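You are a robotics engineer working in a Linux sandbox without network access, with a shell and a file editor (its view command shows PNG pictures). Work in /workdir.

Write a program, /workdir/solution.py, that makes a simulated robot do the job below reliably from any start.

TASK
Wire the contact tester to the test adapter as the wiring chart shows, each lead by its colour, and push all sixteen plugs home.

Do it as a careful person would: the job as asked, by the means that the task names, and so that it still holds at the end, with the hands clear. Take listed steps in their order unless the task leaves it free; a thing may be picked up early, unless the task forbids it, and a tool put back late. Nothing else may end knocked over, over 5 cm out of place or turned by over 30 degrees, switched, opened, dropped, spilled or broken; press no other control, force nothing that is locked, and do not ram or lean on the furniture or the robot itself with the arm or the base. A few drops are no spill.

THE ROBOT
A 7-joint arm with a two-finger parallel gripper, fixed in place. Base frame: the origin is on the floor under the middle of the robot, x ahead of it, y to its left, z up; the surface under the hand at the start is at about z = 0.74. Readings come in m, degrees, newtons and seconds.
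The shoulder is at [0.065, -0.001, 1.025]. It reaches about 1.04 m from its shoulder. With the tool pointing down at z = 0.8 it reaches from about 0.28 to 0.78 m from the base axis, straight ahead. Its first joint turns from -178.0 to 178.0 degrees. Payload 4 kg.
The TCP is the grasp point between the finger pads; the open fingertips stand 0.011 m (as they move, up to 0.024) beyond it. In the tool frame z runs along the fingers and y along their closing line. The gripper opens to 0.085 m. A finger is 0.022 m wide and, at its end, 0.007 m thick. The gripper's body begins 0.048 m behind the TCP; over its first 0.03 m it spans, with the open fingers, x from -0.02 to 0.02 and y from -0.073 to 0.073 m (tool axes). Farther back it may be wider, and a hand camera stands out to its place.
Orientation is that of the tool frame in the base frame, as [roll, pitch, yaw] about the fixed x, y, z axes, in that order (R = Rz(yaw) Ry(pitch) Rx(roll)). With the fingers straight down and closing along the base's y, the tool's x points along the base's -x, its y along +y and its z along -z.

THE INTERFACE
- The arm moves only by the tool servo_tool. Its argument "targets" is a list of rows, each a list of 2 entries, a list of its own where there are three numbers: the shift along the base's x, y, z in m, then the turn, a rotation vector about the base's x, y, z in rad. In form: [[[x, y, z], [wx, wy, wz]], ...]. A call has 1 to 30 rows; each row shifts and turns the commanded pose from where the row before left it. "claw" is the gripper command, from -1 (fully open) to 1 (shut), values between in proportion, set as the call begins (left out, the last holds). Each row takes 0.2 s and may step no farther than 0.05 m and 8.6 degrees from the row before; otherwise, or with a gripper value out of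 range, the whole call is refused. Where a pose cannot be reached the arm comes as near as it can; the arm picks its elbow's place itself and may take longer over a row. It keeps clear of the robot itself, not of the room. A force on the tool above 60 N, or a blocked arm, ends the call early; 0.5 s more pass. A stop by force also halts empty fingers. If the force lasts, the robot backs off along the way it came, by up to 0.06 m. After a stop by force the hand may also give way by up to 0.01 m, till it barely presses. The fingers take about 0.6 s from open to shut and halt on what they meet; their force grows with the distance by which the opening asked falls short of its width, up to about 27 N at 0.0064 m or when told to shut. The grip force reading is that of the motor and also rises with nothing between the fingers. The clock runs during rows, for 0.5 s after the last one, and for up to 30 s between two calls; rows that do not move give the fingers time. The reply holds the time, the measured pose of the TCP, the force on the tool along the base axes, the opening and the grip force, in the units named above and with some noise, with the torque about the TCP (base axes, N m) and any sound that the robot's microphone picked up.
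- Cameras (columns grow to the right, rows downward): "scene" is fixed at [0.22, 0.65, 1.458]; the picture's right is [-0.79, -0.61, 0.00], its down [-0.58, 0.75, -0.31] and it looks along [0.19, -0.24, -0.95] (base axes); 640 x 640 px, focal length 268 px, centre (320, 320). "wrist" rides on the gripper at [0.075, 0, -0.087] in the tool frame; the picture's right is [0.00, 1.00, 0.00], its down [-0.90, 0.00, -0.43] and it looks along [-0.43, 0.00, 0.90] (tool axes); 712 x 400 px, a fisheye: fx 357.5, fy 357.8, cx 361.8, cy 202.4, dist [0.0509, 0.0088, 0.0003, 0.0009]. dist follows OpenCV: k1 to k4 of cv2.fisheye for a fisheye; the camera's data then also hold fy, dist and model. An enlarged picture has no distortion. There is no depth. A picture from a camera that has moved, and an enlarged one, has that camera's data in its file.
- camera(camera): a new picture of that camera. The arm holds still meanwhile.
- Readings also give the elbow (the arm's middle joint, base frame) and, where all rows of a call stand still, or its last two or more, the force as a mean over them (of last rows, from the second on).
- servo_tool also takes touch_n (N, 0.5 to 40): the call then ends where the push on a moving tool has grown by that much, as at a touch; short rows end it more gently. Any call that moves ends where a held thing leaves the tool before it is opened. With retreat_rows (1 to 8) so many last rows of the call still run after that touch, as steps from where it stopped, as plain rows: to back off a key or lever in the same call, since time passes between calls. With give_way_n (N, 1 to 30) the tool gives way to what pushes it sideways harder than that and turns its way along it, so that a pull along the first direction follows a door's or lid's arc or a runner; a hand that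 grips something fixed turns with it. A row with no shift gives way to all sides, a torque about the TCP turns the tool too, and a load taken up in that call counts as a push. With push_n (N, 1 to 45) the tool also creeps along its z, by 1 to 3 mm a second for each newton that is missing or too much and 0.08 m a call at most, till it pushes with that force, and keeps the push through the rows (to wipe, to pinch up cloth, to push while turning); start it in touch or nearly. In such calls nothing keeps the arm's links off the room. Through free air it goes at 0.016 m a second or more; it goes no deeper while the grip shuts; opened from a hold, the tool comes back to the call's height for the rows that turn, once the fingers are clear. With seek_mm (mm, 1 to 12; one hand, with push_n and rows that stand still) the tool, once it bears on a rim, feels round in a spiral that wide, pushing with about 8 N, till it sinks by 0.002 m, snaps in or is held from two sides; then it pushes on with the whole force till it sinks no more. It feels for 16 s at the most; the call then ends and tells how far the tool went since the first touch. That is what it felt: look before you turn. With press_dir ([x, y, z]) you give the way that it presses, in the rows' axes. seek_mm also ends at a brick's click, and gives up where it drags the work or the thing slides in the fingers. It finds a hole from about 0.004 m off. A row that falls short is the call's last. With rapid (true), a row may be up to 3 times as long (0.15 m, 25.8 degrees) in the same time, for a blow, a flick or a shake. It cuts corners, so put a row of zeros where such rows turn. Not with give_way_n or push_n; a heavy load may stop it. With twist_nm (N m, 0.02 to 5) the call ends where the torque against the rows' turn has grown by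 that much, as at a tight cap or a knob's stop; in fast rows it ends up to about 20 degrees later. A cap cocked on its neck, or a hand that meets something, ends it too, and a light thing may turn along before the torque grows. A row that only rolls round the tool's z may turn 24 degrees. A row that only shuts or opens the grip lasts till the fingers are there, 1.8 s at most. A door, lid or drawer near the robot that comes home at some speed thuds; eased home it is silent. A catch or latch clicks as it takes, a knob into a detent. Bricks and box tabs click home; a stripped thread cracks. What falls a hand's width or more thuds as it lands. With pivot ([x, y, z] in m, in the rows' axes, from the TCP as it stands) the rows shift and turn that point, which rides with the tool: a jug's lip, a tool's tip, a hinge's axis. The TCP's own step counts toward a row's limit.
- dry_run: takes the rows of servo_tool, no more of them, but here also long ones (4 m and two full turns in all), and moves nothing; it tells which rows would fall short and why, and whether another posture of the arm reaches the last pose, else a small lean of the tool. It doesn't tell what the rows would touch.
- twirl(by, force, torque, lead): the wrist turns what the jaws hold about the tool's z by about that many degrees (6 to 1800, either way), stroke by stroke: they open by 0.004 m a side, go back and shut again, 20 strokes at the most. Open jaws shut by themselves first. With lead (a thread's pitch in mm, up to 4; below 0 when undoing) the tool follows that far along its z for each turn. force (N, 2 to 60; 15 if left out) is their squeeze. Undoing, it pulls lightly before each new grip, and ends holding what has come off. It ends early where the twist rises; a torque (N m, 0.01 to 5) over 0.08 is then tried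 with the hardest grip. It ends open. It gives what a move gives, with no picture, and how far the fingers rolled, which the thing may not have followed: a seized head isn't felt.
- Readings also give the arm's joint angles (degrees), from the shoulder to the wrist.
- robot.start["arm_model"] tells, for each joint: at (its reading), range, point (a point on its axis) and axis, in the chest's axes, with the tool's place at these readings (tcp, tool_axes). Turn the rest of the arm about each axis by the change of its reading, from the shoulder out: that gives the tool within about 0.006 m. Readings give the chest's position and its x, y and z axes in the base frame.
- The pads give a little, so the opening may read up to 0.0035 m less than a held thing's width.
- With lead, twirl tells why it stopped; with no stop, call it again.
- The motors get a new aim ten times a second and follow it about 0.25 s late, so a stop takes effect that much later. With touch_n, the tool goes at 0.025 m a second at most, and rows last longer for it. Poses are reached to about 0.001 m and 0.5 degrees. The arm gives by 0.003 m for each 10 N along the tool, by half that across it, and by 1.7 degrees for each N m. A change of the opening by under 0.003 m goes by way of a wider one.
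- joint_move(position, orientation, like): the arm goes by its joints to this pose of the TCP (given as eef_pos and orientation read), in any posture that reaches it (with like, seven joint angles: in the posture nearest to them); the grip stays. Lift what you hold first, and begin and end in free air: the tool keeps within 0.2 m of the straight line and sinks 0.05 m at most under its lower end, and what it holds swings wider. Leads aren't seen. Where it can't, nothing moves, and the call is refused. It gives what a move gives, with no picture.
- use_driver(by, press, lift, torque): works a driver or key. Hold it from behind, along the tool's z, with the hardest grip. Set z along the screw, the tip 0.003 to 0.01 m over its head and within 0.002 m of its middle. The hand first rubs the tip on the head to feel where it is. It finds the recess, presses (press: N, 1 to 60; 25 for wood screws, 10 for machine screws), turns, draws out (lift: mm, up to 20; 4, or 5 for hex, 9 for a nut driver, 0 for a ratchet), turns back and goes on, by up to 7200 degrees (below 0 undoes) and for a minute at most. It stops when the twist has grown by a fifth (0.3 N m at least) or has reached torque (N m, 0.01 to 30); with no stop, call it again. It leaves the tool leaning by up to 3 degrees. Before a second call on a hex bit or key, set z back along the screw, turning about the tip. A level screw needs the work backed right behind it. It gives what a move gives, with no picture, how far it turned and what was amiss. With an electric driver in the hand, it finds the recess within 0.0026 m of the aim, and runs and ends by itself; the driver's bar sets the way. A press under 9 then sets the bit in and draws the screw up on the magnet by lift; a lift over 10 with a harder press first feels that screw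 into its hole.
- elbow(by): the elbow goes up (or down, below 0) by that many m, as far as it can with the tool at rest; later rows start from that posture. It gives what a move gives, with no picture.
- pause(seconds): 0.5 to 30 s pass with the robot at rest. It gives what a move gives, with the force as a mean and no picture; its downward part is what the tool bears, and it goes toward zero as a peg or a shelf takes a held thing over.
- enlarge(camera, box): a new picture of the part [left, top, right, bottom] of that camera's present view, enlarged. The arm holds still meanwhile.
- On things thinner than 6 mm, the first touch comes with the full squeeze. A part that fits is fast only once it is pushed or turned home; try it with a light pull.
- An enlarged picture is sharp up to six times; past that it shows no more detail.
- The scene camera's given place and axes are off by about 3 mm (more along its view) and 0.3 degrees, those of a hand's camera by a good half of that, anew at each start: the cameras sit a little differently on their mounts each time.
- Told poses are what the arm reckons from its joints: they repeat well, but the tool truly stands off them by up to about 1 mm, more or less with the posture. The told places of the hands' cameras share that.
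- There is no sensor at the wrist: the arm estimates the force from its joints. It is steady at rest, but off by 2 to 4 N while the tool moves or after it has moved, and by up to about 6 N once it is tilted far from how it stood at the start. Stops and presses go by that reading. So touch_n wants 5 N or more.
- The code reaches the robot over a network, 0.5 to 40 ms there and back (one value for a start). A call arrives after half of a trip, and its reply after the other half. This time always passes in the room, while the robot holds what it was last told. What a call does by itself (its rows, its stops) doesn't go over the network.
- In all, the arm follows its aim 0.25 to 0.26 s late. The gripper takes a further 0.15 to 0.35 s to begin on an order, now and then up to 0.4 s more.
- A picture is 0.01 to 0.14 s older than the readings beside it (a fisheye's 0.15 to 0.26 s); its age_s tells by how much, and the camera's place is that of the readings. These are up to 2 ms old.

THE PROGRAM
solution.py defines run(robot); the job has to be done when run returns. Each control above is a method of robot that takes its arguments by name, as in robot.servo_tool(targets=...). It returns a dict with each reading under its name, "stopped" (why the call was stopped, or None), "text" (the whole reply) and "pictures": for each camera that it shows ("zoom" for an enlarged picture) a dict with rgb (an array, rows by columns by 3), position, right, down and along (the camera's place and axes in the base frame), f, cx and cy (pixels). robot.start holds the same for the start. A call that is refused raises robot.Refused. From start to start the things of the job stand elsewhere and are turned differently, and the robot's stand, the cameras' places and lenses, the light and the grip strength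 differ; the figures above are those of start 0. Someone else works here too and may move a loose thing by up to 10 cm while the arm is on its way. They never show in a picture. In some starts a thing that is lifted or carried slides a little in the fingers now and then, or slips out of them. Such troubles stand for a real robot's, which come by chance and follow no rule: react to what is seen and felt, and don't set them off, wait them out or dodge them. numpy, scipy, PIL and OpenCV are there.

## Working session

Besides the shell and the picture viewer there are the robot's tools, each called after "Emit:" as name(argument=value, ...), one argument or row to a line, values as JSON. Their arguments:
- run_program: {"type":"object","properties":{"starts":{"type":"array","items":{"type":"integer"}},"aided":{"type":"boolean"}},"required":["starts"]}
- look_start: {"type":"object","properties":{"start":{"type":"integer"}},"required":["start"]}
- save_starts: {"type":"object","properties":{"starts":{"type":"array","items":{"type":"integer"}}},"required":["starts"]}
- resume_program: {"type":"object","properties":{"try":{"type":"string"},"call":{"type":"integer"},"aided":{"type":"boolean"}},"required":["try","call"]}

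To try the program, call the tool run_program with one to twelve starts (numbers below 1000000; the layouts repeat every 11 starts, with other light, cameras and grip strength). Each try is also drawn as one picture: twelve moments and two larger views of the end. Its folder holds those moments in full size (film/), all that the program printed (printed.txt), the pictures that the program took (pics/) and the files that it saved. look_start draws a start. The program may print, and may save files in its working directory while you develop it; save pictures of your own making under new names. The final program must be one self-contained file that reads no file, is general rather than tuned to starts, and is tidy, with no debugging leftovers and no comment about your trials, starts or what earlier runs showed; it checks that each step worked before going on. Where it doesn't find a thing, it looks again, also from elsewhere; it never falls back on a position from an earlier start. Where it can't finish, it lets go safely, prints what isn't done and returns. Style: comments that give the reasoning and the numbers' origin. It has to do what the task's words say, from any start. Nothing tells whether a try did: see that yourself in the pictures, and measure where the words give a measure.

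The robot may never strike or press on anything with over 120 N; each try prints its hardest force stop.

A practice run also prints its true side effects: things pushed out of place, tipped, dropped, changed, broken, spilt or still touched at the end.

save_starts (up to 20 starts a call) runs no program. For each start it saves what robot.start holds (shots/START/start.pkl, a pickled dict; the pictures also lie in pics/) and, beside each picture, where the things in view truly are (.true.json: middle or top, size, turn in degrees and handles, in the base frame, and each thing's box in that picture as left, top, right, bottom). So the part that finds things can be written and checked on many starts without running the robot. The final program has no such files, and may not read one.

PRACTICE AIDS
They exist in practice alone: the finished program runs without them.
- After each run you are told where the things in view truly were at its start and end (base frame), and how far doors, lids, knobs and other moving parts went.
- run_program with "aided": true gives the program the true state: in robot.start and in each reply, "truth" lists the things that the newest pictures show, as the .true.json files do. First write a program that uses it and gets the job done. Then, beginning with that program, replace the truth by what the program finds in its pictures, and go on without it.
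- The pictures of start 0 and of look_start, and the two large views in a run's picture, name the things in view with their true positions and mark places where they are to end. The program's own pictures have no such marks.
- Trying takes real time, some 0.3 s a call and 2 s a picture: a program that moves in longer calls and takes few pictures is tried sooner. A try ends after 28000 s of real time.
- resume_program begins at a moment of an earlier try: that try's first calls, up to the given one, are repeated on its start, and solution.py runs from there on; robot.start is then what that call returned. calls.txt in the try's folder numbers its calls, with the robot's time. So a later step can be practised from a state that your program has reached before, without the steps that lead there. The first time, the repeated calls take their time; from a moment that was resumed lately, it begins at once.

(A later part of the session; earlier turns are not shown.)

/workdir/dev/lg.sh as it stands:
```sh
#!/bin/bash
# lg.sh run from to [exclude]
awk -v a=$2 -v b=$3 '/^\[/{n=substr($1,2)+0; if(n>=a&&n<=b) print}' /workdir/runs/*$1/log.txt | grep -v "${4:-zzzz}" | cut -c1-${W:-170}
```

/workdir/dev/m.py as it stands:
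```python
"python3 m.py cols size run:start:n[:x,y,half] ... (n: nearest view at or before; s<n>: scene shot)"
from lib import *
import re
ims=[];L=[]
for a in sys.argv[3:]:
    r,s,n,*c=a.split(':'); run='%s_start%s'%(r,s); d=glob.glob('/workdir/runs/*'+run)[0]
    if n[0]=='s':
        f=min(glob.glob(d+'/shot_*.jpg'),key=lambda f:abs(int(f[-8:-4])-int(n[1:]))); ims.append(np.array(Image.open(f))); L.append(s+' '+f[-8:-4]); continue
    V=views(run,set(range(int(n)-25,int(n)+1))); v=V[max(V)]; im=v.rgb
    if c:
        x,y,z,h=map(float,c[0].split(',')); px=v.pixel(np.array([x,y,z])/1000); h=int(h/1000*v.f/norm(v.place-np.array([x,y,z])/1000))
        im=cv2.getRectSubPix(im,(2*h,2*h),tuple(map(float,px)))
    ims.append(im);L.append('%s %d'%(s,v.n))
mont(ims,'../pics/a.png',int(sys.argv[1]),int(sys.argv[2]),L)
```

Emit:
run_program(
  starts=[133,134,135,136,137,138,139,140,141,142,143,149],
  aided=true,
)

```text
start 133: the program ran to its end; ended at 1998 s after 810 calls; force stops 0; side effects: none; picture: runs/036_start133/film.png
truly, at the start (base frame, m): red test lead middle [0.719, -0.014, 0.744]; red test plug middle [0.652, 0.09, 0.746], turned -164.0 degrees; red test plug middle [0.689, 0.107, 0.746], turned 155.0 degrees; blue test lead middle [0.273, 0.61, 0.743]; blue test plug middle [0.343, 0.508, 0.746], turned 136.0 degrees; blue test plug middle [0.372, 0.536, 0.746], turned 133.0 degrees; yellow test lead middle [0.88, 0.135, 0.743]; yellow test plug middle [0.797, 0.227, 0.746], turned 134.0 degrees; yellow test plug middle [0.831, 0.249, 0.746], turned 120.0 degrees; green test lead middle [0.136, 0.559, 0.743]; green test plug middle [0.189, 0.447, 0.746], turned 130.0 degrees; green test plug middle [0.222, 0.47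, 0.746], turned 120.0 degrees; white test lead middle [0.342, 0.727, 0.743]; white test plug middle [0.382, 0.61, 0.746], turned 124.0 degrees; white test plug middle [0.417, 0.629, 0.746], turned 114.0 degrees; black test lead middle [0.699, -0.077, 0.744]
truly, at the end (base frame, m): red test lead middle [0.471, 0.316, 0.853]; red test plug middle [0.595, 0.233, 0.802], turned 100.0 degrees; red test plug middle [0.394, 0.434, 0.802], turned -139.0 degrees; blue test lead middle [0.44, 0.291, 0.843]; blue test plug middle [0.518, 0.216, 0.802], turned -156.0 degrees; blue test plug middle [0.424, 0.404, 0.802], turned -9.0 degrees; yellow test lead middle [0.453, 0.277, 0.835]; yellow test plug middle [0.535, 0.292, 0.802], turned -46.0 degrees; yellow test plug middle [0.453, 0.374, 0.802], turned -45.0 degrees; green test lead middle [0.526, 0.273, 0.83]; green test plug middle [0.578, 0.156, 0.802], turned -65.0 degrees; green test plug middle [0.483, 0.344, 0.802], turned -25.0 degrees; white test lead middle [0.463, 0.358, 0.841]; white test plug middle [0.347, 0.387, 0.802], turned -14.0 degrees; white test plug middle [0.565, 0.262, 0.802], turned 64.0 degrees; black test lead middle [0.441, 0.249, 0.822]
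All sixteen plugs are home.

start 134: the program ran to its end; ended at 1953 s after 776 calls; force stops 0; side effects: none; picture: runs/036_start134/film.png
truly, at the start (base frame, m): red test lead middle [0.674, 0.025, 0.743]; red test plug middle [0.57, 0.093, 0.746], turned 141.0 degrees; red test plug middle [0.597, 0.122, 0.746], turned 133.0 degrees; blue test lead middle [0.217, 0.637, 0.743]; blue test plug middle [0.267, 0.524, 0.746], turned 125.0 degrees; blue test plug middle [0.301, 0.546, 0.746], turned 122.0 degrees; yellow test lead middle [0.842, 0.17, 0.743]; yellow test plug middle [0.74, 0.241, 0.746], turned 148.0 degrees; green test lead middle [0.06, 0.534, 0.743]; green test plug middle [0.124, 0.427, 0.746], turned 136.0 degrees; green test plug middle [0.155, 0.453, 0.746], turned 126.0 degrees; white test lead middle [0.276, 0.714, 0.743]; white test plug middle [0.335, 0.605, 0.746], turned 134.0 degrees; white test plug middle [0.367, 0.63, 0.746], turned 124.0 degrees; black test lead middle [0.594, -0.035, 0.743]; black test plug middle [0.491, 0.033, 0.746], turned 143.0 degrees
truly, at the end (base frame, m): red test lead middle [0.408, 0.317, 0.838]; red test plug middle [0.323, 0.434, 0.802], turned 35.0 degrees; red test plug middle [0.524, 0.233, 0.802], turned -80.0 degrees; blue test lead middle [0.376, 0.292, 0.838]; blue test plug middle [0.447, 0.216, 0.802], turned -156.0 degrees; blue test plug middle [0.353, 0.404, 0.802], turned -15.0 degrees; yellow test lead middle [0.392, 0.291, 0.815]; yellow test plug middle [0.465, 0.292, 0.802], turned -56.0 degrees; yellow test plug middle [0.382, 0.374, 0.802], turned -46.0 degrees; green test lead middle [0.454, 0.233, 0.829]; green test plug middle [0.507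, 0.156, 0.802], turned 115.0 degrees; green test plug middle [0.412, 0.344, 0.802], turned -24.0 degrees; white test lead middle [0.362, 0.287, 0.832]; white test plug middle [0.276, 0.387, 0.802], turned 30.0 degrees; white test plug middle [0.494, 0.262, 0.802], turned 63.0 degrees; black test lead middle [0.374, 0.252, 0.83]
All sixteen plugs are home.

start 135: the program ran to its end; ended at 1919 s after 774 calls; force stops 0; side effects: none; picture: runs/036_start135/film.png
truly, at the start (base frame, m): red test lead middle [0.602, 0.007, 0.743]; red test plug middle [0.513, 0.096, 0.746], turned 133.0 degrees; red test plug middle [0.548, 0.116, 0.746], turned 122.0 degrees; blue test lead middle [0.123, 0.595, 0.743]; blue test plug middle [0.208, 0.505, 0.746], turned 144.0 degrees; blue test plug middle [0.232, 0.537, 0.746], turned 142.0 degrees; yellow test lead middle [0.708, 0.103, 0.743]; yellow test plug middle [0.635, 0.203, 0.746], turned 127.0 degrees; yellow test plug middle [0.671, 0.221, 0.746], turned 116.0 degrees; green test lead middle [0.02, 0.488, 0.743]; green test plug middle [0.103, 0.396, 0.746], turned 147.0 degrees; green test plug middle [0.128, 0.427, 0.746], turned 137.0 degrees; white test lead middle [0.148, 0.664, 0.743]; white test plug middle [0.257, 0.606, 0.746], turned 167.0 degrees; white test plug middle [0.27, 0.643, 0.746], turned 157.0 degrees; black test lead middle [0.527, -0.031, 0.743]
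truly, at the end (base frame, m): red test lead middle [0.345, 0.321, 0.858]; red test plug middle [0.252, 0.434, 0.802], turned 40.0 degrees; red test plug middle [0.453, 0.233, 0.802], turned -80.0 degrees; blue test lead middle [0.304, 0.291, 0.834]; blue test plug middle [0.377, 0.216, 0.802], turned -141.0 degrees; blue test plug middle [0.282, 0.404, 0.802], turned -15.0 degrees; yellow test lead middle [0.317, 0.281, 0.829]; yellow test plug middle [0.394, 0.292, 0.802], turned -55.0 degrees; yellow test plug middle [0.312, 0.374, 0.802], turned -44.0 degrees; green test lead middle [0.371, 0.223, 0.836]; green test plug middle [0.436, 0.156, 0.802], turned 119.0 degrees; green test plug middle [0.342, 0.344, 0.802], turned 65.0 degrees; white test lead middle [0.32, 0.354, 0.836]; white test plug middle [0.206, 0.387, 0.802], turned -10.0 degrees; white test plug middle [0.424, 0.262, 0.802], turned 65.0 degrees; black test lead middle [0.297, 0.248, 0.834]
All sixteen plugs are home.

start 136: the program ran to its end; ended at 2038 s after 833 calls; force stops 0; side effects: none; picture: runs/036_start136/film.png
truly, at the start (base frame, m): red test lead middle [0.772, 0.053, 0.744]; red test plug middle [0.659, 0.092, 0.746], turned 148.0 degrees; red test plug middle [0.672, 0.131, 0.746], turned 163.0 degrees; blue test lead middle [0.243, 0.679, 0.743]; blue test plug middle [0.293, 0.566, 0.746], turned 124.0 degrees; blue test plug middle [0.326, 0.588, 0.746], turned 122.0 degrees; yellow test lead middle [0.819, 0.161, 0.743]; yellow test plug middle [0.734, 0.251, 0.746], turned 135.0 degrees; yellow test plug middle [0.767, 0.273, 0.746], turned 123.0 degrees; green test lead middle [0.114, 0.592, 0.743]; green test plug middle [0.149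, 0.473, 0.746], turned 122.0 degrees; green test plug middle [0.185, 0.49, 0.746], turned 112.0 degrees; white test lead middle [0.3, 0.762, 0.743]; white test plug middle [0.356, 0.652, 0.746], turned 132.0 degrees; white test plug middle [0.388, 0.675, 0.746], turned 122.0 degrees; black test lead middle [0.638, -0.025, 0.743]
truly, at the end (base frame, m): red test lead middle [0.446, 0.36, 0.817]; red test plug middle [0.358, 0.469, 0.802], turned 135.0 degrees; red test plug middle [0.559, 0.268, 0.802], turned -50.0 degrees; blue test lead middle [0.386, 0.321, 0.826]; blue test plug middle [0.388, 0.439, 0.802], turned -14.0 degrees; blue test plug middle [0.483, 0.251, 0.802], turned 25.0 degrees; yellow test lead middle [0.424, 0.318, 0.825]; yellow test plug middle [0.5, 0.327, 0.802], turned -56.0 degrees; yellow test plug middle [0.418, 0.409, 0.802], turned -31.0 degrees; green test lead middle [0.492, 0.267, 0.835]; green test plug middle [0.542, 0.192, 0.802], turned 115.0 degrees; green test plug middle [0.448, 0.38, 0.802], turned -25.0 degrees; white test lead middle [0.386, 0.346, 0.843]; white test plug middle [0.312, 0.422, 0.802], turned -10.0 degrees; white test plug middle [0.529, 0.298, 0.802], turned 169.0 degrees; black test lead middle [0.407, 0.28, 0.837]
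All sixteen plugs are home.

start 137: the program ran to its end; ended at 1947 s after 818 calls; force stops 0; side effects: none; picture: runs/036_start137/film.png
truly, at the start (base frame, m): red test lead middle [0.772, 0.045, 0.743]; red test plug middle [0.685, 0.132, 0.746], turned -167.0 degrees; red test plug middle [0.715, 0.155, 0.746], turned -171.0 degrees; blue test lead middle [0.258, 0.66, 0.743]; blue test plug middle [0.344, 0.571, 0.746], turned 145.0 degrees; blue test plug middle [0.368, 0.604, 0.746], turned 143.0 degrees; yellow test lead middle [0.965, 0.218, 0.743]; yellow test plug middle [0.864, 0.29, 0.746], turned 147.0 degrees; yellow test plug middle [0.892, 0.319, 0.746], turned 133.0 degrees; green test lead middle [0.163, 0.491, 0.742]; green test plug middle [0.265, 0.421, 0.746], turned -136.0 degrees; green test plug middle [0.282, 0.457, 0.746], turned -149.0 degrees; white test lead middle [0.362, 0.73, 0.743]; white test plug middle [0.457, 0.651, 0.746], turned 156.0 degrees; white test plug middle [0.477, 0.686, 0.746], turned 146.0 degrees; black test lead middle [0.736, 0.006, 0.743]
truly, at the end (base frame, m): red test lead middle [0.502, 0.347, 0.851]; red test plug middle [0.63, 0.268, 0.802], turned 159.0 degrees; red test plug middle [0.429, 0.469, 0.802], turned -140.0 degrees; blue test lead middle [0.457, 0.32, 0.837]; blue test plug middle [0.459, 0.439, 0.802], turned -10.0 degrees; blue test plug middle [0.554, 0.251, 0.802], turned 24.0 degrees; yellow test lead middle [0.483, 0.314, 0.837]; yellow test plug middle [0.571, 0.327, 0.802], turned -47.0 degrees; yellow test plug middle [0.489, 0.409, 0.802], turned -45.0 degrees; green test lead middle [0.557, 0.264, 0.836]; green test plug middle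 [0.613, 0.191, 0.802], turned 115.0 degrees; green test plug middle [0.518, 0.38, 0.802], turned -25.0 degrees; white test lead middle [0.502, 0.394, 0.824]; white test plug middle [0.382, 0.422, 0.802], turned -79.0 degrees; white test plug middle [0.6, 0.298, 0.802], turned 45.0 degrees; black test lead middle [0.462, 0.271, 0.844]
All sixteen plugs are home.

start 138: the program ran to its end; ended at 1944 s after 820 calls; force stops 0; side effects: none; picture: runs/036_start138/film.png
truly, at the start (base frame, m): red test lead middle [0.88, 0.028, 0.744]; red test plug middle [0.76, 0.057, 0.746], turned 83.0 degrees; red test plug middle [0.774, 0.092, 0.746], turned 89.0 degrees; blue test lead middle [0.352, 0.604, 0.743]; blue test plug middle [0.419, 0.499, 0.746], turned 129.0 degrees; blue test plug middle [0.449, 0.526, 0.746], turned 128.0 degrees; yellow test lead middle [0.935, 0.117, 0.743]; yellow test plug middle [0.854, 0.207, 0.746], turned -140.0 degrees; yellow test plug middle [0.885, 0.233, 0.746], turned 158.0 degrees; green test lead middle [0.2, 0.456, 0.742]; green test plug middle [0.302, 0.386, 0.746], turned -147.0 degrees; green test plug middle [0.319, 0.423, 0.746], turned -155.0 degrees; white test lead middle [0.344, 0.688, 0.743]; white test plug middle [0.436, 0.604, 0.746], turned 145.0 degrees; white test plug middle [0.457, 0.638, 0.746], turned 147.0 degrees; black test lead middle [0.77, -0.071, 0.743]
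truly, at the end (base frame, m): red test lead middle [0.578, 0.346, 0.848]; red test plug middle [0.464, 0.434, 0.802], turned 135.0 degrees; red test plug middle [0.665, 0.233, 0.802], turned -46.0 degrees; blue test lead middle [0.566, 0.343, 0.823]; blue test plug middle [0.494, 0.404, 0.802], turned -79.0 degrees; blue test plug middle [0.589, 0.216, 0.802], turned 24.0 degrees; yellow test lead middle [0.534, 0.286, 0.812]; yellow test plug middle [0.606, 0.292, 0.802], turned -56.0 degrees; yellow test plug middle [0.524, 0.374, 0.802], turned -45.0 degrees; green test lead middle [0.598, 0.266, 0.837]; green test plug middle [0.648, 0.156, 0.802], turned -65.0 degrees; green test plug middle [0.554, 0.344, 0.802], turned -25.0 degrees; white test lead middle [0.497, 0.33, 0.84]; white test plug middle [0.418, 0.387, 0.802], turned -67.0 degrees; white test plug middle [0.636, 0.262, 0.802], turned 116.0 degrees; black test lead middle [0.499, 0.237, 0.84]
All sixteen plugs are home.

start 139: the program ran to its end; ended at 1917 s after 807 calls; force stops 0; side effects: none; picture: runs/036_start139/film.png
truly, at the start (base frame, m): red test lead middle [0.697, -0.047, 0.743]; red test plug middle [0.588, 0.011, 0.746], turned 143.0 degrees; red test plug middle [0.611, 0.044, 0.746], turned 129.0 degrees; blue test lead middle [0.218, 0.55, 0.743]; blue test plug middle [0.27, 0.437, 0.746], turned 126.0 degrees; blue test plug middle [0.303, 0.46, 0.746], turned 123.0 degrees; yellow test lead middle [0.771, 0.026, 0.743]; yellow test plug middle [0.7, 0.126, 0.746], turned 119.0 degrees; yellow test plug middle [0.732, 0.143, 0.746], turned 114.0 degrees; green test lead middle [0.096, 0.421, 0.743]; green test plug middle [0.165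, 0.318, 0.746], turned 139.0 degrees; green test plug middle [0.194, 0.345, 0.746], turned 129.0 degrees; white test lead middle [0.243, 0.627, 0.743]; white test plug middle [0.319, 0.529, 0.746], turned 143.0 degrees; white test plug middle [0.347, 0.559, 0.746], turned 133.0 degrees; black test lead middle [0.607, -0.1, 0.743]
truly, at the end (base frame, m): red test lead middle [0.414, 0.251, 0.854]; red test plug middle [0.323, 0.363, 0.802], turned 40.0 degrees; red test plug middle [0.524, 0.162, 0.802], turned -80.0 degrees; blue test lead middle [0.374, 0.221, 0.832]; blue test plug middle [0.447, 0.145, 0.802], turned -156.0 degrees; blue test plug middle [0.353, 0.333, 0.802], turned -10.0 degrees; yellow test lead middle [0.392, 0.208, 0.823]; yellow test plug middle [0.465, 0.221, 0.802], turned -50.0 degrees; yellow test plug middle [0.382, 0.303, 0.802], turned -46.0 degrees; green test lead middle [0.446, 0.154, 0.833]; green test plug middle [0.507, 0.086, 0.802], turned 115.0 degrees; green test plug middle [0.412, 0.274, 0.802], turned 64.0 degrees; white test lead middle [0.388, 0.285, 0.82]; white test plug middle [0.277, 0.316, 0.802], turned -20.0 degrees; white test plug middle [0.494, 0.192, 0.802], turned 64.0 degrees; black test lead middle [0.371, 0.18, 0.831]
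All sixteen plugs are home.

start 140: the program ran to its end; ended at 1835 s after 759 calls; force stops 0; side effects: none; picture: runs/036_start140/film.png
truly, at the start (base frame, m): red test lead middle [0.818, -0.028, 0.743]; red test plug middle [0.715, 0.042, 0.746], turned 140.0 degrees; red test plug middle [0.743, 0.071, 0.746], turned 132.0 degrees; blue test lead middle [0.323, 0.58, 0.743]; blue test plug middle [0.377, 0.469, 0.746], turned 127.0 degrees; blue test plug middle [0.41, 0.492, 0.746], turned 124.0 degrees; yellow test lead middle [0.911, 0.066, 0.743]; yellow test plug middle [0.818, 0.148, 0.746], turned 141.0 degrees; yellow test plug middle [0.849, 0.174, 0.746], turned 127.0 degrees; green test lead middle [0.164, 0.432, 0.743]; green test plug middle [0.258, 0.351, 0.746], turned 164.0 degrees; green test plug middle [0.279, 0.386, 0.746], turned 147.0 degrees; white test lead middle [0.387, 0.675, 0.743]; white test plug middle [0.442, 0.564, 0.746], turned 132.0 degrees; white test plug middle [0.475, 0.587, 0.746], turned 122.0 degrees; black test lead middle [0.696, -0.094, 0.743]
truly, at the end (base frame, m): red test lead middle [0.496, 0.269, 0.85]; red test plug middle [0.63, 0.197, 0.802], turned -81.0 degrees; red test plug middle [0.429, 0.398, 0.802], turned -150.0 degrees; blue test lead middle [0.469, 0.255, 0.832]; blue test plug middle [0.459, 0.368, 0.802], turned -9.0 degrees; blue test plug middle [0.554, 0.18, 0.802], turned 25.0 degrees; yellow test lead middle [0.492, 0.242, 0.837]; yellow test plug middle [0.571, 0.257, 0.802], turned -46.0 degrees; yellow test plug middle [0.489, 0.339, 0.802], turned -45.0 degrees; green test lead middle [0.558, 0.196, 0.836]; green test plug middle [0.613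, 0.121, 0.802], turned 115.0 degrees; green test plug middle [0.518, 0.309, 0.802], turned -25.0 degrees; white test lead middle [0.495, 0.321, 0.833]; white test plug middle [0.382, 0.351, 0.802], turned -12.0 degrees; white test plug middle [0.6, 0.227, 0.802], turned 65.0 degrees; black test lead middle [0.473, 0.215, 0.832]
All sixteen plugs are home.

start 141: the program ran to its end; ended at 1795 s after 732 calls; force stops 0; side effects: none; picture: runs/036_start141/film.png
truly, at the start (base frame, m): red test lead middle [0.667, -0.017, 0.743]; red test plug middle [0.562, 0.05, 0.746], turned 142.0 degrees; red test plug middle [0.589, 0.079, 0.746], turned 133.0 degrees; blue test lead middle [0.157, 0.568, 0.743]; blue test plug middle [0.239, 0.475, 0.746], turned 142.0 degrees; blue test plug middle [0.264, 0.506, 0.746], turned 140.0 degrees; yellow test lead middle [0.772, 0.101, 0.743]; yellow test plug middle [0.685, 0.19, 0.746], turned 137.0 degrees; yellow test plug middle [0.718, 0.213, 0.746], turned 123.0 degrees; green test lead middle [0.012, 0.478, 0.743]; green test plug middle [0.081, 0.374, 0.746], turned 139.0 degrees; green test plug middle [0.11, 0.402, 0.746], turned 129.0 degrees; white test lead middle [0.206, 0.653, 0.743]; white test plug middle [0.286, 0.557, 0.746], turned 145.0 degrees; white test plug middle [0.312, 0.588, 0.746], turned 135.0 degrees; black test lead middle [0.544, -0.091, 0.743]
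truly, at the end (base frame, m): red test lead middle [0.385, 0.289, 0.854]; red test plug middle [0.288, 0.398, 0.802], turned 125.0 degrees; red test plug middle [0.489, 0.197, 0.802], turned -75.0 degrees; blue test lead middle [0.338, 0.253, 0.845]; blue test plug middle [0.412, 0.18, 0.802], turned -126.0 degrees; blue test plug middle [0.317, 0.368, 0.802], turned -10.0 degrees; yellow test lead middle [0.351, 0.25, 0.827]; yellow test plug middle [0.429, 0.257, 0.802], turned -56.0 degrees; yellow test plug middle [0.347, 0.339, 0.802], turned -45.0 degrees; green test lead middle [0.386, 0.186, 0.847]; green test plug middle [0.472, 0.121, 0.802], turned 115.0 degrees; green test plug middle [0.377, 0.309, 0.802], turned -25.0 degrees; white test lead middle [0.354, 0.318, 0.836]; white test plug middle [0.241, 0.351, 0.802], turned -11.0 degrees; white test plug middle [0.459, 0.227, 0.802], turned 64.0 degrees; black test lead middle [0.33, 0.211, 0.842]
All sixteen plugs are home.

start 142: the program ran to its end; ended at 2026 s after 843 calls; force stops 0; side effects: none; picture: runs/036_start142/film.png
truly, at the start (base frame, m): red test lead middle [0.738, 0.087, 0.743]; red test plug middle [0.639, 0.161, 0.746], turned -54.0 degrees; red test plug middle [0.666, 0.188, 0.746], turned 137.0 degrees; blue test lead middle [0.253, 0.738, 0.743]; blue test plug middle [0.302, 0.627, 0.746], turned 62.0 degrees; blue test plug middle [0.338, 0.646, 0.746], turned 54.0 degrees; yellow test lead middle [0.874, 0.239, 0.743]; yellow test plug middle [0.759, 0.285, 0.746], turned 161.0 degrees; yellow test plug middle [0.779, 0.319, 0.746], turned 147.0 degrees; green test lead middle [0.128, 0.634, 0.743]; green test plug middle [0.172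, 0.518, 0.746], turned 126.0 degrees; green test plug middle [0.207, 0.539, 0.746], turned 116.0 degrees; white test lead middle [0.26, 0.76, 0.745]; white test plug middle [0.371, 0.702, 0.746], turned 9.0 degrees; white test plug middle [0.381, 0.74, 0.746], turned 47.0 degrees; black test lead middle [0.705, 0.069, 0.743]
truly, at the end (base frame, m): red test lead middle [0.433, 0.414, 0.863]; red test plug middle [0.358, 0.54, 0.802], turned 45.0 degrees; red test plug middle [0.559, 0.339, 0.802], turned 127.0 degrees; blue test lead middle [0.383, 0.393, 0.825]; blue test plug middle [0.388, 0.51, 0.802], turned -44.0 degrees; blue test plug middle [0.483, 0.322, 0.802], turned -66.0 degrees; yellow test lead middle [0.419, 0.382, 0.829]; yellow test plug middle [0.5, 0.398, 0.802], turned -55.0 degrees; yellow test plug middle [0.418, 0.48, 0.802], turned -45.0 degrees; green test lead middle [0.489, 0.375, 0.845]; green test plug middle [0.542, 0.262, 0.802], turned -65.0 degrees; green test plug middle [0.448, 0.45, 0.802], turned -25.0 degrees; white test lead middle [0.4, 0.402, 0.826]; white test plug middle [0.311, 0.493, 0.802], turned 105.0 degrees; white test plug middle [0.529, 0.369, 0.802], turned 64.0 degrees; black test lead middle [0.416, 0.365, 0.84]
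All sixteen plugs are home.

start 143: the program ran to its end; ended at 1902 s after 762 calls; force stops 0; side effects: none; picture: runs/036_start143/film.png
truly, at the start (base frame, m): red test lead middle [0.668, 0.055, 0.743]; red test plug middle [0.558, 0.115, 0.746], turned 151.0 degrees; red test plug middle [0.587, 0.146, 0.746], turned 147.0 degrees; blue test lead middle [0.162, 0.629, 0.743]; blue test plug middle [0.249, 0.541, 0.746], turned 146.0 degrees; blue test plug middle [0.273, 0.574, 0.746], turned 144.0 degrees; yellow test lead middle [0.827, 0.231, 0.743]; yellow test plug middle [0.704, 0.245, 0.746], turned 176.0 degrees; yellow test plug middle [0.715, 0.284, 0.746], turned 162.0 degrees; green test lead middle [0.007, 0.512, 0.743]; green test plug middle [0.101, 0.431, 0.746], turned 174.0 degrees; green test plug middle [0.122, 0.465, 0.746], turned 156.0 degrees; white test lead middle [0.216, 0.717, 0.743]; white test plug middle [0.289, 0.617, 0.746], turned 142.0 degrees; white test plug middle [0.317, 0.645, 0.746], turned 132.0 degrees; black test lead middle [0.564, -0.055, 0.742]
truly, at the end (base frame, m): red test lead middle [0.383, 0.362, 0.864]; red test plug middle [0.288, 0.469, 0.802], turned 40.0 degrees; red test plug middle [0.489, 0.268, 0.802], turned -90.0 degrees; blue test lead middle [0.335, 0.326, 0.83]; blue test plug middle [0.412, 0.251, 0.802], turned -150.0 degrees; blue test plug middle [0.317, 0.439, 0.802], turned -10.0 degrees; yellow test lead middle [0.355, 0.318, 0.827]; yellow test plug middle [0.429, 0.328, 0.802], turned -56.0 degrees; yellow test plug middle [0.347, 0.409, 0.802], turned -45.0 degrees; green test lead middle [0.411, 0.263, 0.832]; green test plug middle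 [0.472, 0.192, 0.802], turned 115.0 degrees; green test plug middle [0.377, 0.38, 0.802], turned -25.0 degrees; white test lead middle [0.326, 0.333, 0.821]; white test plug middle [0.241, 0.422, 0.802], turned -4.0 degrees; white test plug middle [0.459, 0.298, 0.802], turned 64.0 degrees; black test lead middle [0.338, 0.286, 0.83]
All sixteen plugs are home.

start 149: the program ran to its end; ended at 1957 s after 806 calls; force stops 0; side effects: none; picture: runs/036_start149/film.png
truly, at the start (base frame, m): red test lead middle [0.88, 0.028, 0.744]; red test plug middle [0.76, 0.057, 0.746], turned 83.0 degrees; red test plug middle [0.774, 0.092, 0.746], turned 89.0 degrees; blue test lead middle [0.353, 0.603, 0.743]; blue test plug middle [0.419, 0.499, 0.746], turned 129.0 degrees; blue test plug middle [0.449, 0.525, 0.746], turned 128.0 degrees; yellow test lead middle [0.935, 0.117, 0.743]; yellow test plug middle [0.854, 0.207, 0.746], turned -140.0 degrees; yellow test plug middle [0.885, 0.233, 0.746], turned 158.0 degrees; green test lead middle [0.2, 0.456, 0.742]; green test plug middle [0.302, 0.386, 0.746], turned -147.0 degrees; green test plug middle [0.319, 0.423, 0.746], turned -155.0 degrees; white test lead middle [0.344, 0.688, 0.743]; white test plug middle [0.436, 0.604, 0.746], turned 145.0 degrees; white test plug middle [0.457, 0.638, 0.746], turned 147.0 degrees; black test lead middle [0.77, -0.071, 0.743]
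truly, at the end (base frame, m): red test lead middle [0.543, 0.311, 0.859]; red test plug middle [0.665, 0.233, 0.802], turned -45.0 degrees; red test plug middle [0.465, 0.434, 0.802], turned -135.0 degrees; blue test lead middle [0.5, 0.289, 0.828]; blue test plug middle [0.494, 0.404, 0.802], turned -8.0 degrees; blue test plug middle [0.589, 0.216, 0.802], turned 25.0 degrees; yellow test lead middle [0.526, 0.28, 0.826]; yellow test plug middle [0.524, 0.374, 0.802], turned 135.0 degrees; yellow test plug middle [0.606, 0.292, 0.802], turned 124.0 degrees; green test lead middle [0.547, 0.225, 0.847]; green test plug middle [0.554, 0.344, 0.802], turned -25.0 degrees; green test plug middle [0.648, 0.156, 0.802], turned -65.0 degrees; white test lead middle [0.49, 0.323, 0.851]; white test plug middle [0.418, 0.387, 0.802], turned -79.0 degrees; white test plug middle [0.636, 0.262, 0.802], turned 116.0 degrees; black test lead middle [0.5, 0.237, 0.851]
All sixteen plugs are home.
```

```bash
cd /workdir; for r in runs/036_*; do echo == $r $(grep -E "panel$" $r/log.txt | cut -c1-30); grep -E "POSTURE|SHORT|TROUBLE|FISH|TUG|INSPECT|CONTORT|UNDER|pop|thud|unplug |STOP|RESYNC|ROLL|SWEEP|TOW" $r/log.txt | grep -v "^\[1 " | cut -c1-130; done
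```

```text
== runs/036_start133 [810 1998/2602] panel
[118 267/364] TOW 4 180 30 60.0 0.0 4.6174 [[ 0.0548 -0.1185  0.    ]]
[450 1092/1338] TROUBLE something lies under the fingers
[461 1113/1369] TOW 6 0 0 100.0 -0.002 2.0458 [[ 0.0092 -0.0683  0.    ]]
[797 1971/2569] INSPECT 5
== runs/036_start134 [776 1953/2641] panel
[744 1886/2532] INSPECT 3
[753 1907/2565] INSPECT A
[762 1925/2602] INSPECT E
== runs/036_start135 [774 1919/2563] panel
[297 713/884] SHORT [-0.0826 -0.1098  0.4636] [-0.1601  0.1058  0.4732] [ 23.3  12.4 -92.4  84.2  40.5  85.2 -69.2]
[298 713/884] TROUBLE it found no way there; nothing moved
== runs/036_start136 [833 2038/2685] panel
[74 159/246] UNDER red
[124 271/384] UNDER red
[778 1939/2562] INSPECT 7
[789 1965/2600] INSPECT 8
[822 2013/2666] INSPECT 3
== runs/036_start137 [818 1947/2554] panel
[26 41/85] TOW 4 180 15 50.0 0.0 3.25 [[ 0.0471 -0.0539  0.    ]]
[130 292/393] TOW 12 180 30 40.0 0.0 7.2595 [[ 0.0333 -0.1513  0.    ]]
[806 1919/2531] INSPECT 5
== runs/036_start138 [820 1944/2607] panel
[26 44/87] TOW 4 180 0 50.0 0.0 2.0 [[0.0502 0.0186 0.    ]]
[40 76/120] TOW 4 180 15 50.0 0.0 3.4474 [[-0.0367 -0.0284  0.    ]]
[100 210/300] UNDER yellow
[680 1633/2183] TOW 4 180 0 70.0 0.0 1.2 [[-0.0292  0.0664  0.    ]]
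[807 1918/2566] INSPECT 5
== runs/036_start139 [807 1918/2468] panel
[301 714/862] SHORT [-0.1066 -0.0488  0.4739] [-0.1633  0.1076  0.474 ] [173.7  -7.4  92.8  78.4  14.3  81.9 -19.5]
[302 714/863] TROUBLE it found no way there; nothing moved
[304 715/864] SHORT [-0.107  -0.0468  0.4717] [-0.123   0.0136  0.2866] [175.3  -7.9  93.8  78.5  15.   81.7 -20. ]
[306 715/866] HEARD thud
[308 719/868] CONTORTED [172.5  -6.3  92.5  75.5  12.8  84.7 -18.1]
[310 724/870] POSTURE [ 77.5   5.2   4.1  85.6   6.9  76.  -29.2] [ 74.   5.   0.  85.   7.  76. -30.] 0.0005
[330 783/942] SHORT [-0.1066 -0.0486  0.4729] [-0.1632  0.1077  0.4714] [175.6  -7.9  93.9  78.2  15.1  82.3 -20.3]
[331 788/948] POSTURE [ 77.8   3.5   6.2  75.9   3.8  81.1 -11.6] [ 72.   3.   0.  76.   4.  81. -12.] 0.0007
[776 1852/2380] INSPECT 3
[785 1873/2401] INSPECT 5
[794 1892/2419] INSPECT E
== runs/036_start140 [759 1835/2415] panel
[115 252/342] TOW 4 180 15 50.0 0.0 3.3643 [[ 0.0349 -0.0487  0.    ]]
[747 1806/2388] INSPECT 5
== runs/036_start141 [732 1795/2255] panel
== runs/036_start142 [843 2026/2589] panel
[118 262/354] TOW 4 180 0 50.0 0.0 2.247 [[-0.0179 -0.0733  0.    ]]
[459 1098/1326] TOW 7 0 0 90.0 0.0 0.7 [[-0.0152  0.0335  0.    ]]
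[512 1247/1519] TOW 9 0 30 40.0 0.0 5.4564 [[-0.0178 -0.1244  0.    ]]
[819 1974/2521] INSPECT 5
[828 1997/2552] INSPECT 6
[832 2002/2564] STOP stopped in row 11: the held thing left the tool; the commanded pose is now the measured one
== runs/036_start143 [762 1902/2576] panel
[740 1855/2496] INSPECT 5
[749 1873/2521] INSPECT E
== runs/036_start149 [806 1957/2396] panel
[117 270/369] TOW 4 180 0 60.0 0.0 3.2586 [[-0.0732 -0.0001  0.    ]]
[129 302/399] TOW 7 180 0 60.0 0.0 2.5926 [[0.0408 0.0049 0.    ]]
[149 351/440] TROUBLE the plug has to be put down and taken anew
[794 1931/2372] INSPECT 2
```

```bash
cd /workdir/dev; a=""; for r in ../runs/036_*; do s=${r##*start}; n=$(grep -E "panel$" $r/log.txt | sed 's/\[\([0-9]*\) .*/\1/'); a="$a 036:$s:$n"; done; python3 m.py 4 480 $a
```

```text
(no output)
```

View /workdir/pics/a.png

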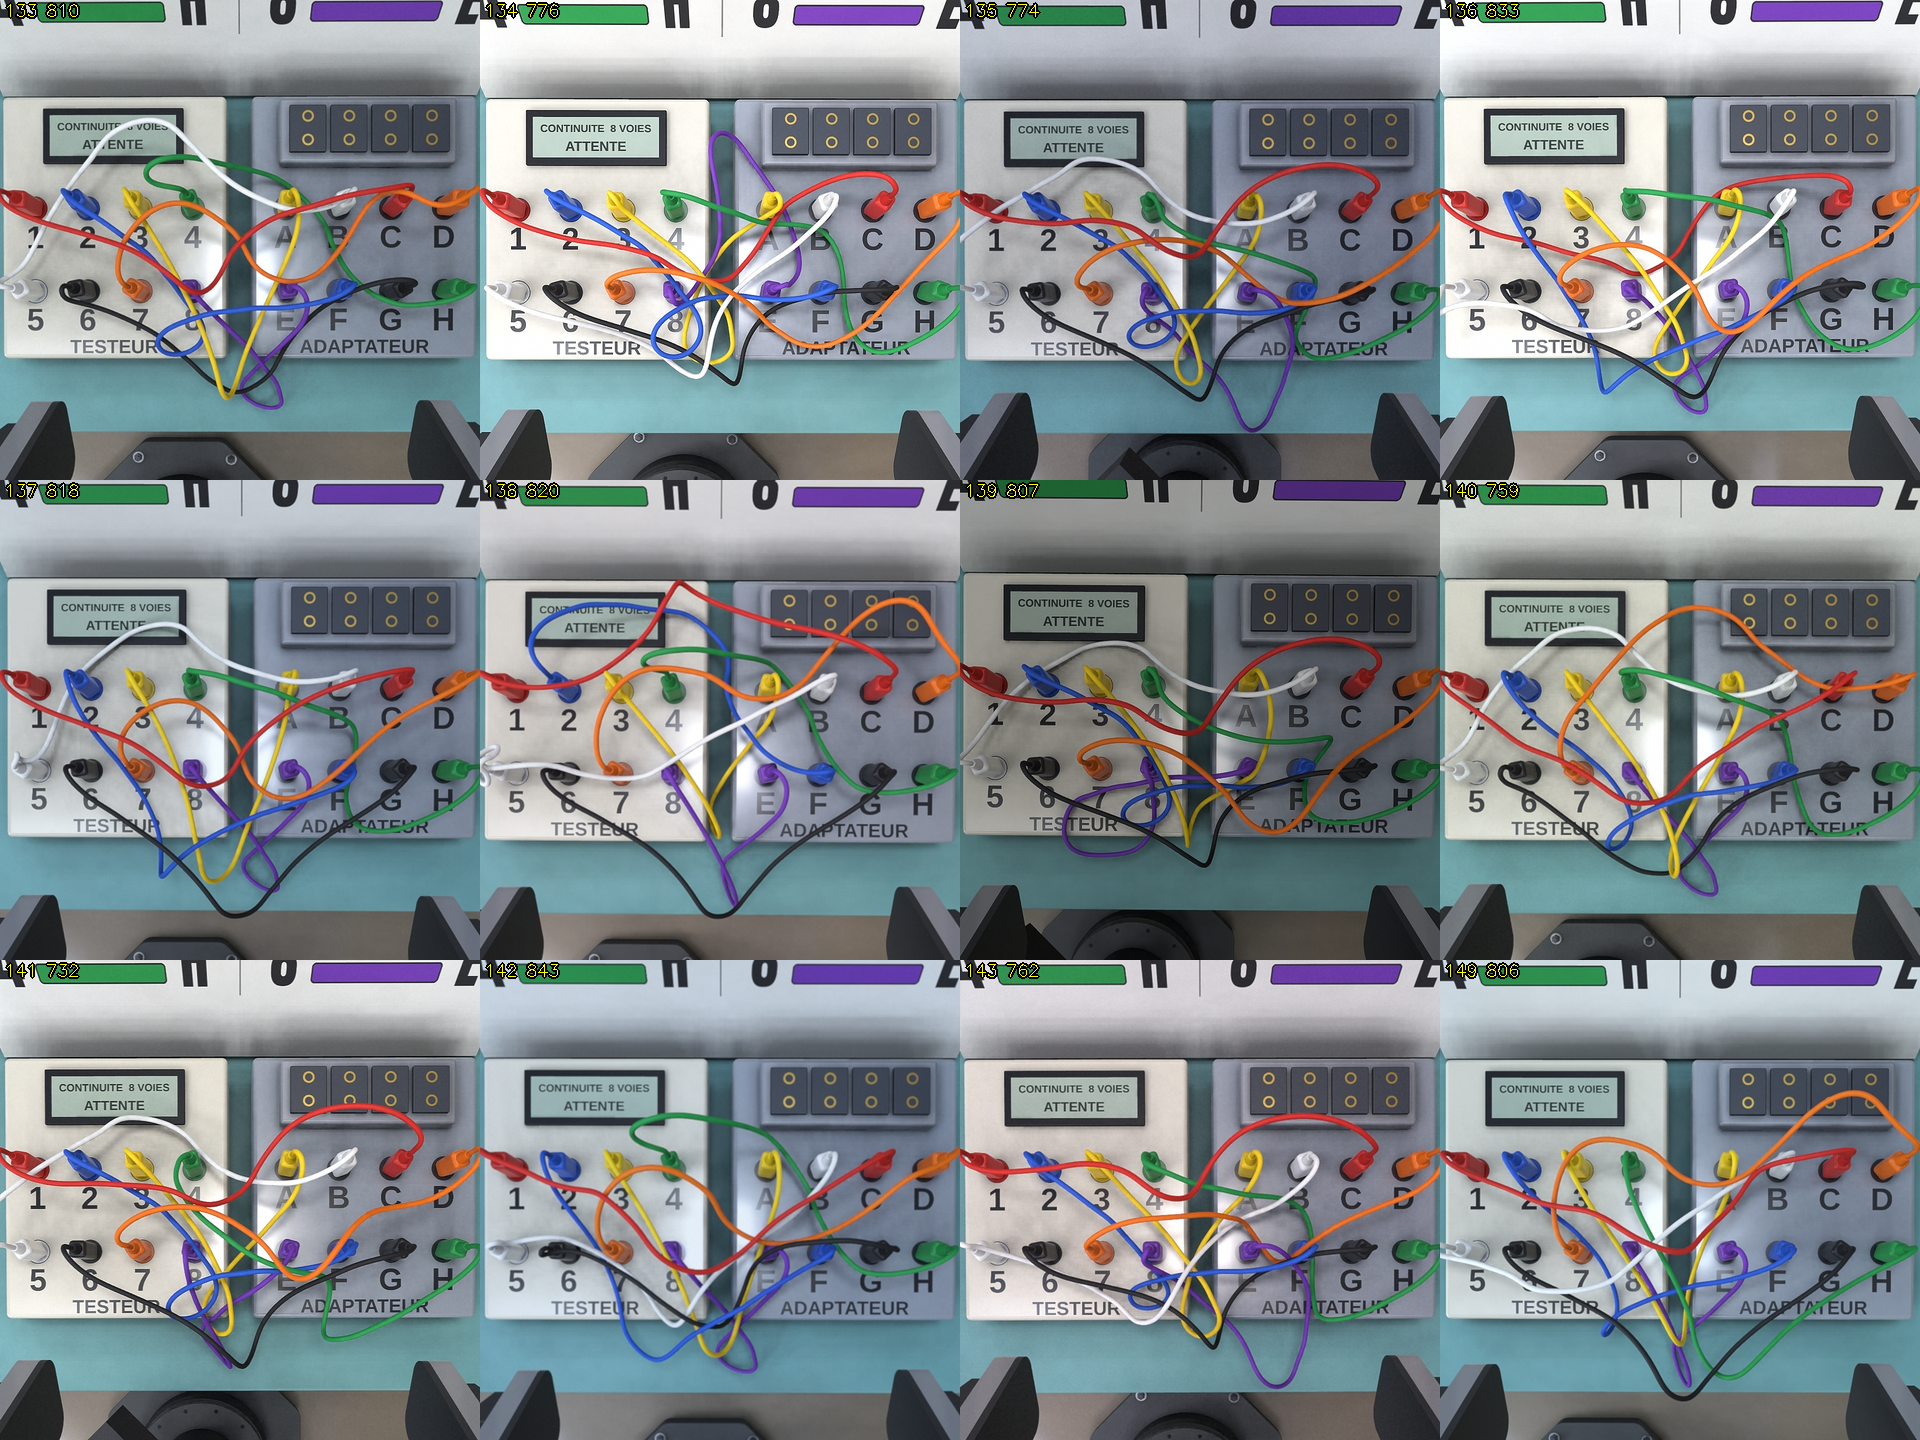

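```bash
cd /workdir; W=220 dev/lg.sh 036_start135 280 335 | head -40; echo; W=220 dev/lg.sh 036_start139 285 340 | head -50; cat runs/036_start139/calls.txt | sed -n 295,312p | cut -c1-200
```

```text
[281 666/831] green x [Plug([ -83.2 -132.3    6.5] h6 up0 s0.95), Plug([-87.6 -92.7   6.5] h6 up0 s0.94)]
[281 666/834]   grasp Plug([ -83.2 -132.3    6.5] h6 up0 s0.95) pitch 75 skew -15 lean 0 lift 0.0 ease 0.9376 cost 1.8161
[281 666/834]   grasp Plug([-87.6 -92.7   6.5] h6 up0 s0.94) pitch 75 skew 0 lean 0 lift 0.0 ease 0.7495 cost 1.5016
[283 673/839]   sharp Plug([-87.6 -92.7   6.5] h6 up0 s0.94) Plug([-88.6 -92.8   5.6] h6 up-0 s0.62)
[283 673/839]   close Plug([-88.5 -92.6   6.5] h6 up0 s0.94) 0.942
[283 673/839]   grasp Plug([-88.5 -92.6   6.5] h6 up0 s0.94) pitch 75 skew 0 lean 0 lift 0.0 ease 0.7559 cost 1.4823
[287 679/842]   gripped 0.0132 [ 0.0004 -0.0006 -0.0003] [-0.1131  0.4384  2.95  ] [  99.6   45.5   15.    99.5    1.9   45.2 -128.6] 37.7
[287 679/843]   swivel -0.088 1.4025 74.8998
[290 691/855]   swivelled [ 0.379   0.4912 -0.4764] [-1.5556  0.2829  1.1   ] 7.6453 0.0129
[293 693/859]   held [-7.   0.2 23. ] 8.6 0.71 moved [-0.8  0.3 -1.4] 1.0 0.0129 guess -0.0056 0.0 0.0243 7.6453
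[293 693/859]   haul [-0.0832 -0.12    0.    ] [-0.13  0.04  0.  ] 0.47 1.0 [ 0.     0.5   -0.866]
[297 713/884] SHORT [-0.0826 -0.1098  0.4636] [-0.1601  0.1058  0.4732] [ 23.3  12.4 -92.4  84.2  40.5  85.2 -69.2]
[298 713/884] TROUBLE it found no way there; nothing moved
[305 746/920] survey [-0.13 -0.01  0.  ] 0.0 80.0 0.2258
[309 750/926] green x [Plug([-107.8 -109.7    6.5] h-50 up0 s0.94), Plug([-99.4  59.6   6.5] h-92 up0 s0.93)]
[309 750/931]   grasp Plug([-107.8 -109.7    6.5] h-50 up0 s0.94) pitch -55 skew 0 lean 0 lift 0.0 ease 1.0 cost 4.25
[309 750/931]   grasp Plug([-99.4  59.6   6.5] h-92 up0 s0.93) pitch 90 skew 15 lean 0 lift 0.0 ease 1.0 cost 2.3789
[315 768/939]   sharp Plug([-99.4  59.9   6.5] h-92 up0 s0.92) Plug([-99.7  60.    6. ] h-92 up-0 s0.63)
[315 768/939]   close Plug([-99.7  59.9   6.5] h-92 up0 s0.92) 0.9302
[315 768/939]   grasp Plug([-99.7  59.9   6.5] h-92 up0 s0.92) pitch 90 skew 15 lean 0 lift 0.0 ease 1.0 cost 2.3789
[319 773/942]   gripped 0.0129 [-0.0009  0.001   0.0004] [0.2688 1.3152 1.61  ] [ 65.8  53.5 -13.8  78.1  14.5  50.  124.7] 38.3
[319 773/942]   swivel 0.066 0.0859 90.1264
[325 794/968]   swivelled [-1.5054  1.6307  0.9192] [-1.4849 -0.212   1.    ] 10.8953 0.0129
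[329 798/975]   held [-4.4  0.2 23.6] 12.7 0.71 moved [-0.8  0.4 -0.4] 1.8 0.0129 guess -0.0025 0.0 0.0238 10.8953
[329 798/975]   haul [-0.1078 -0.1097  0.    ] [-0.15  0.03  0.  ] 0.47 1.0 [ 0.     0.5   -0.866]

[286 665/806] green x [Plug([ -83.8 -144.8    6.5] h-2 up0 s0.93), Plug([ -82.1 -104.9    6.5] h-2 up0 s0.92)]
[286 665/810]   grasp Plug([ -83.8 -144.8    6.5] h-2 up0 s0.93) pitch 75 skew 0 lean 0 lift 0.0 ease 0.4666 cost 2.3501
[286 665/810]   grasp Plug([ -82.1 -104.9    6.5] h-2 up0 s0.92) pitch 75 skew 0 lean 0 lift 0.0 ease 0.6627 cost 1.7618
[288 672/814]   sharp Plug([ -82.3 -104.6    6.5] h-2 up0 s0.92) Plug([ -82.9 -104.5    5.5] h-2 up1 s0.58)
[288 672/814]   close Plug([ -82.9 -104.3    6.5] h-2 up0 s0.92) 0.9355
[288 672/815]   grasp Plug([ -82.9 -104.3    6.5] h-2 up0 s0.92) pitch 75 skew 0 lean 0 lift 0.0 ease 0.659 cost 1.773
[292 678/817]   gripped 0.0133 [-0.0002  0.001  -0.0001] [-3.0591 -0.879   0.74  ] [  82.9   40.1    4.9  112.3   14.4   37.5 -138.2] 42.8
[292 678/818]   swivel -0.099 1.2811 75.1996
[295 690/831]   swivelled [-0.6613  0.8783 -0.1923] [-5.7957 -0.866  -1.7   ] 9.738 0.0128
[298 692/836]   held [-7.3 -0.1 24.5] 14.0 0.72 moved [-0.1 -0.  -0.6] 4.2 0.0128 guess -0.0048 0.0 0.0246 9.738
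[298 692/836]   haul [-0.0838 -0.12    0.    ] [-0.13  0.04  0.  ] 0.47 1.0 [-0.0885  0.3304 -0.9397]
[301 714/862] SHORT [-0.1066 -0.0488  0.4739] [-0.1633  0.1076  0.474 ] [173.7  -7.4  92.8  78.4  14.3  81.9 -19.5]
[302 714/863] TROUBLE it found no way there; nothing moved
[304 715/864] SHORT [-0.107  -0.0468  0.4717] [-0.123   0.0136  0.2866] [175.3  -7.9  93.8  78.5  15.   81.7 -20. ]
[306 715/866] HEARD thud
[308 719/868] CONTORTED [172.5  -6.3  92.5  75.5  12.8  84.7 -18.1]
[310 724/870] POSTURE [ 77.5   5.2   4.1  85.6   6.9  76.  -29.2] [ 74.   5.   0.  85.   7.  76. -30.] 0.0005
[311 725/871] survey [-0.13 -0.01  0.  ] 0.0 75.0 0.163
[315 731/876] green x [Plug([-92.4 -93.2   6.5] h9 up0 s0.93), Plug([-174.7   -8.9   14.5] h-37 up0 s0.89)]
[315 731/880]   grasp Plug([-92.4 -93.2   6.5] h9 up0 s0.93) pitch 45 skew 0 lean 0 lift 0.0 ease 0.1188 cost 3.3935
[315 731/880]   sharp Plug([-174.7   -8.9   14.5] h-37 up0 s0.89) Plug([-175.6   -9.1   11. ] h-37 up-9 s0.64)
[315 731/880]   grasp Plug([-175.6   -9.1   11. ] h-37 up-9 s0.89) pitch 75 skew -15 lean -10 lift 0.0 ease 0.9795 cost 3.3572
[317 737/884]   sharp Plug([-175.1   -9.1    6.5] h-36 up0 s0.84) Plug([-175.1   -8.5    9.7] h-38 up-9 s0.59)
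[317 737/884]   close Plug([-175.1   -8.5    9.7] h-38 up-9 s0.84) 0.924
[317 737/884]   grasp Plug([-175.1   -8.5    9.7] h-38 up-9 s0.84) pitch 75 skew -15 lean -10 lift 0.0 ease 0.9528 cost 3.4371
[321 743/887]   gripped 0.0133 [-0.0001  0.001  -0.0003] [-1.8884  0.1286  0.63  ] [  76.2   48.9    7.1   86.5  -10.8   52.4 -130.9] 42.9
[321 743/889]   swivel -0.0 0.1856 75.111
[324 758/909]   swivelled [-1.1405  0.801   0.4048] [-5.8632 -1.9269  1.    ] 10.6452 0.0128
[327 761/913]   held [-6.7 -0.1 22.1] 13.6 0.66 moved [-0.4  0.  -2.8] 2.9 0.0128 guess -0.0045 0.0 0.0245 10.6452
[327 761/913]   haul [-0.0924 -0.0932  0.    ] [-0.13  0.04  0.  ] 0.47 1.0 [-0.0885  0.3304 -0.9397]
[330 783/942] SHORT [-0.1066 -0.0486  0.4729] [-0.1632  0.1077  0.4714] [175.6  -7.9  93.9  78.2  15.1  82.3 -20.3]
[331 788/948] POSTURE [ 77.8   3.5   6.2  75.9   3.8  81.1 -11.6] [ 72.   3.   0.  76.   4.  81. -12.] 0.0007
[336 802/967]   stance 4 20.0 1.0 0.0876
[339 812/981]   held [-6.3 -0.1 21.7] 13.3 0.85 moved [ 0.2  0.  -0.4] -0.3 0.0128 guess -0.0067 -0.0001 0.0221 13.5952
[339 812/981]   ring [ 0.3  0.6 -0. ]
295 689.6 s servo_tool
296 690.5 s servo_tool
297 692.0 s servo_tool
298 692.0 s enlarge
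299 698.7 s servo_tool
300 706.4 s servo_tool
301 714.3 s servo_tool
302 714.3 s enlarge
303 715.2 s servo_tool
304 716.3 s servo_tool
305 718.0 s servo_tool
306 718.8 s elbow
307 720.4 s servo_tool
308 724.5 s joint_move
309 725.2 s servo_tool
310 729.4 s servo_tool
311 729.4 s enlarge
312 730.9 s servo_tool
```

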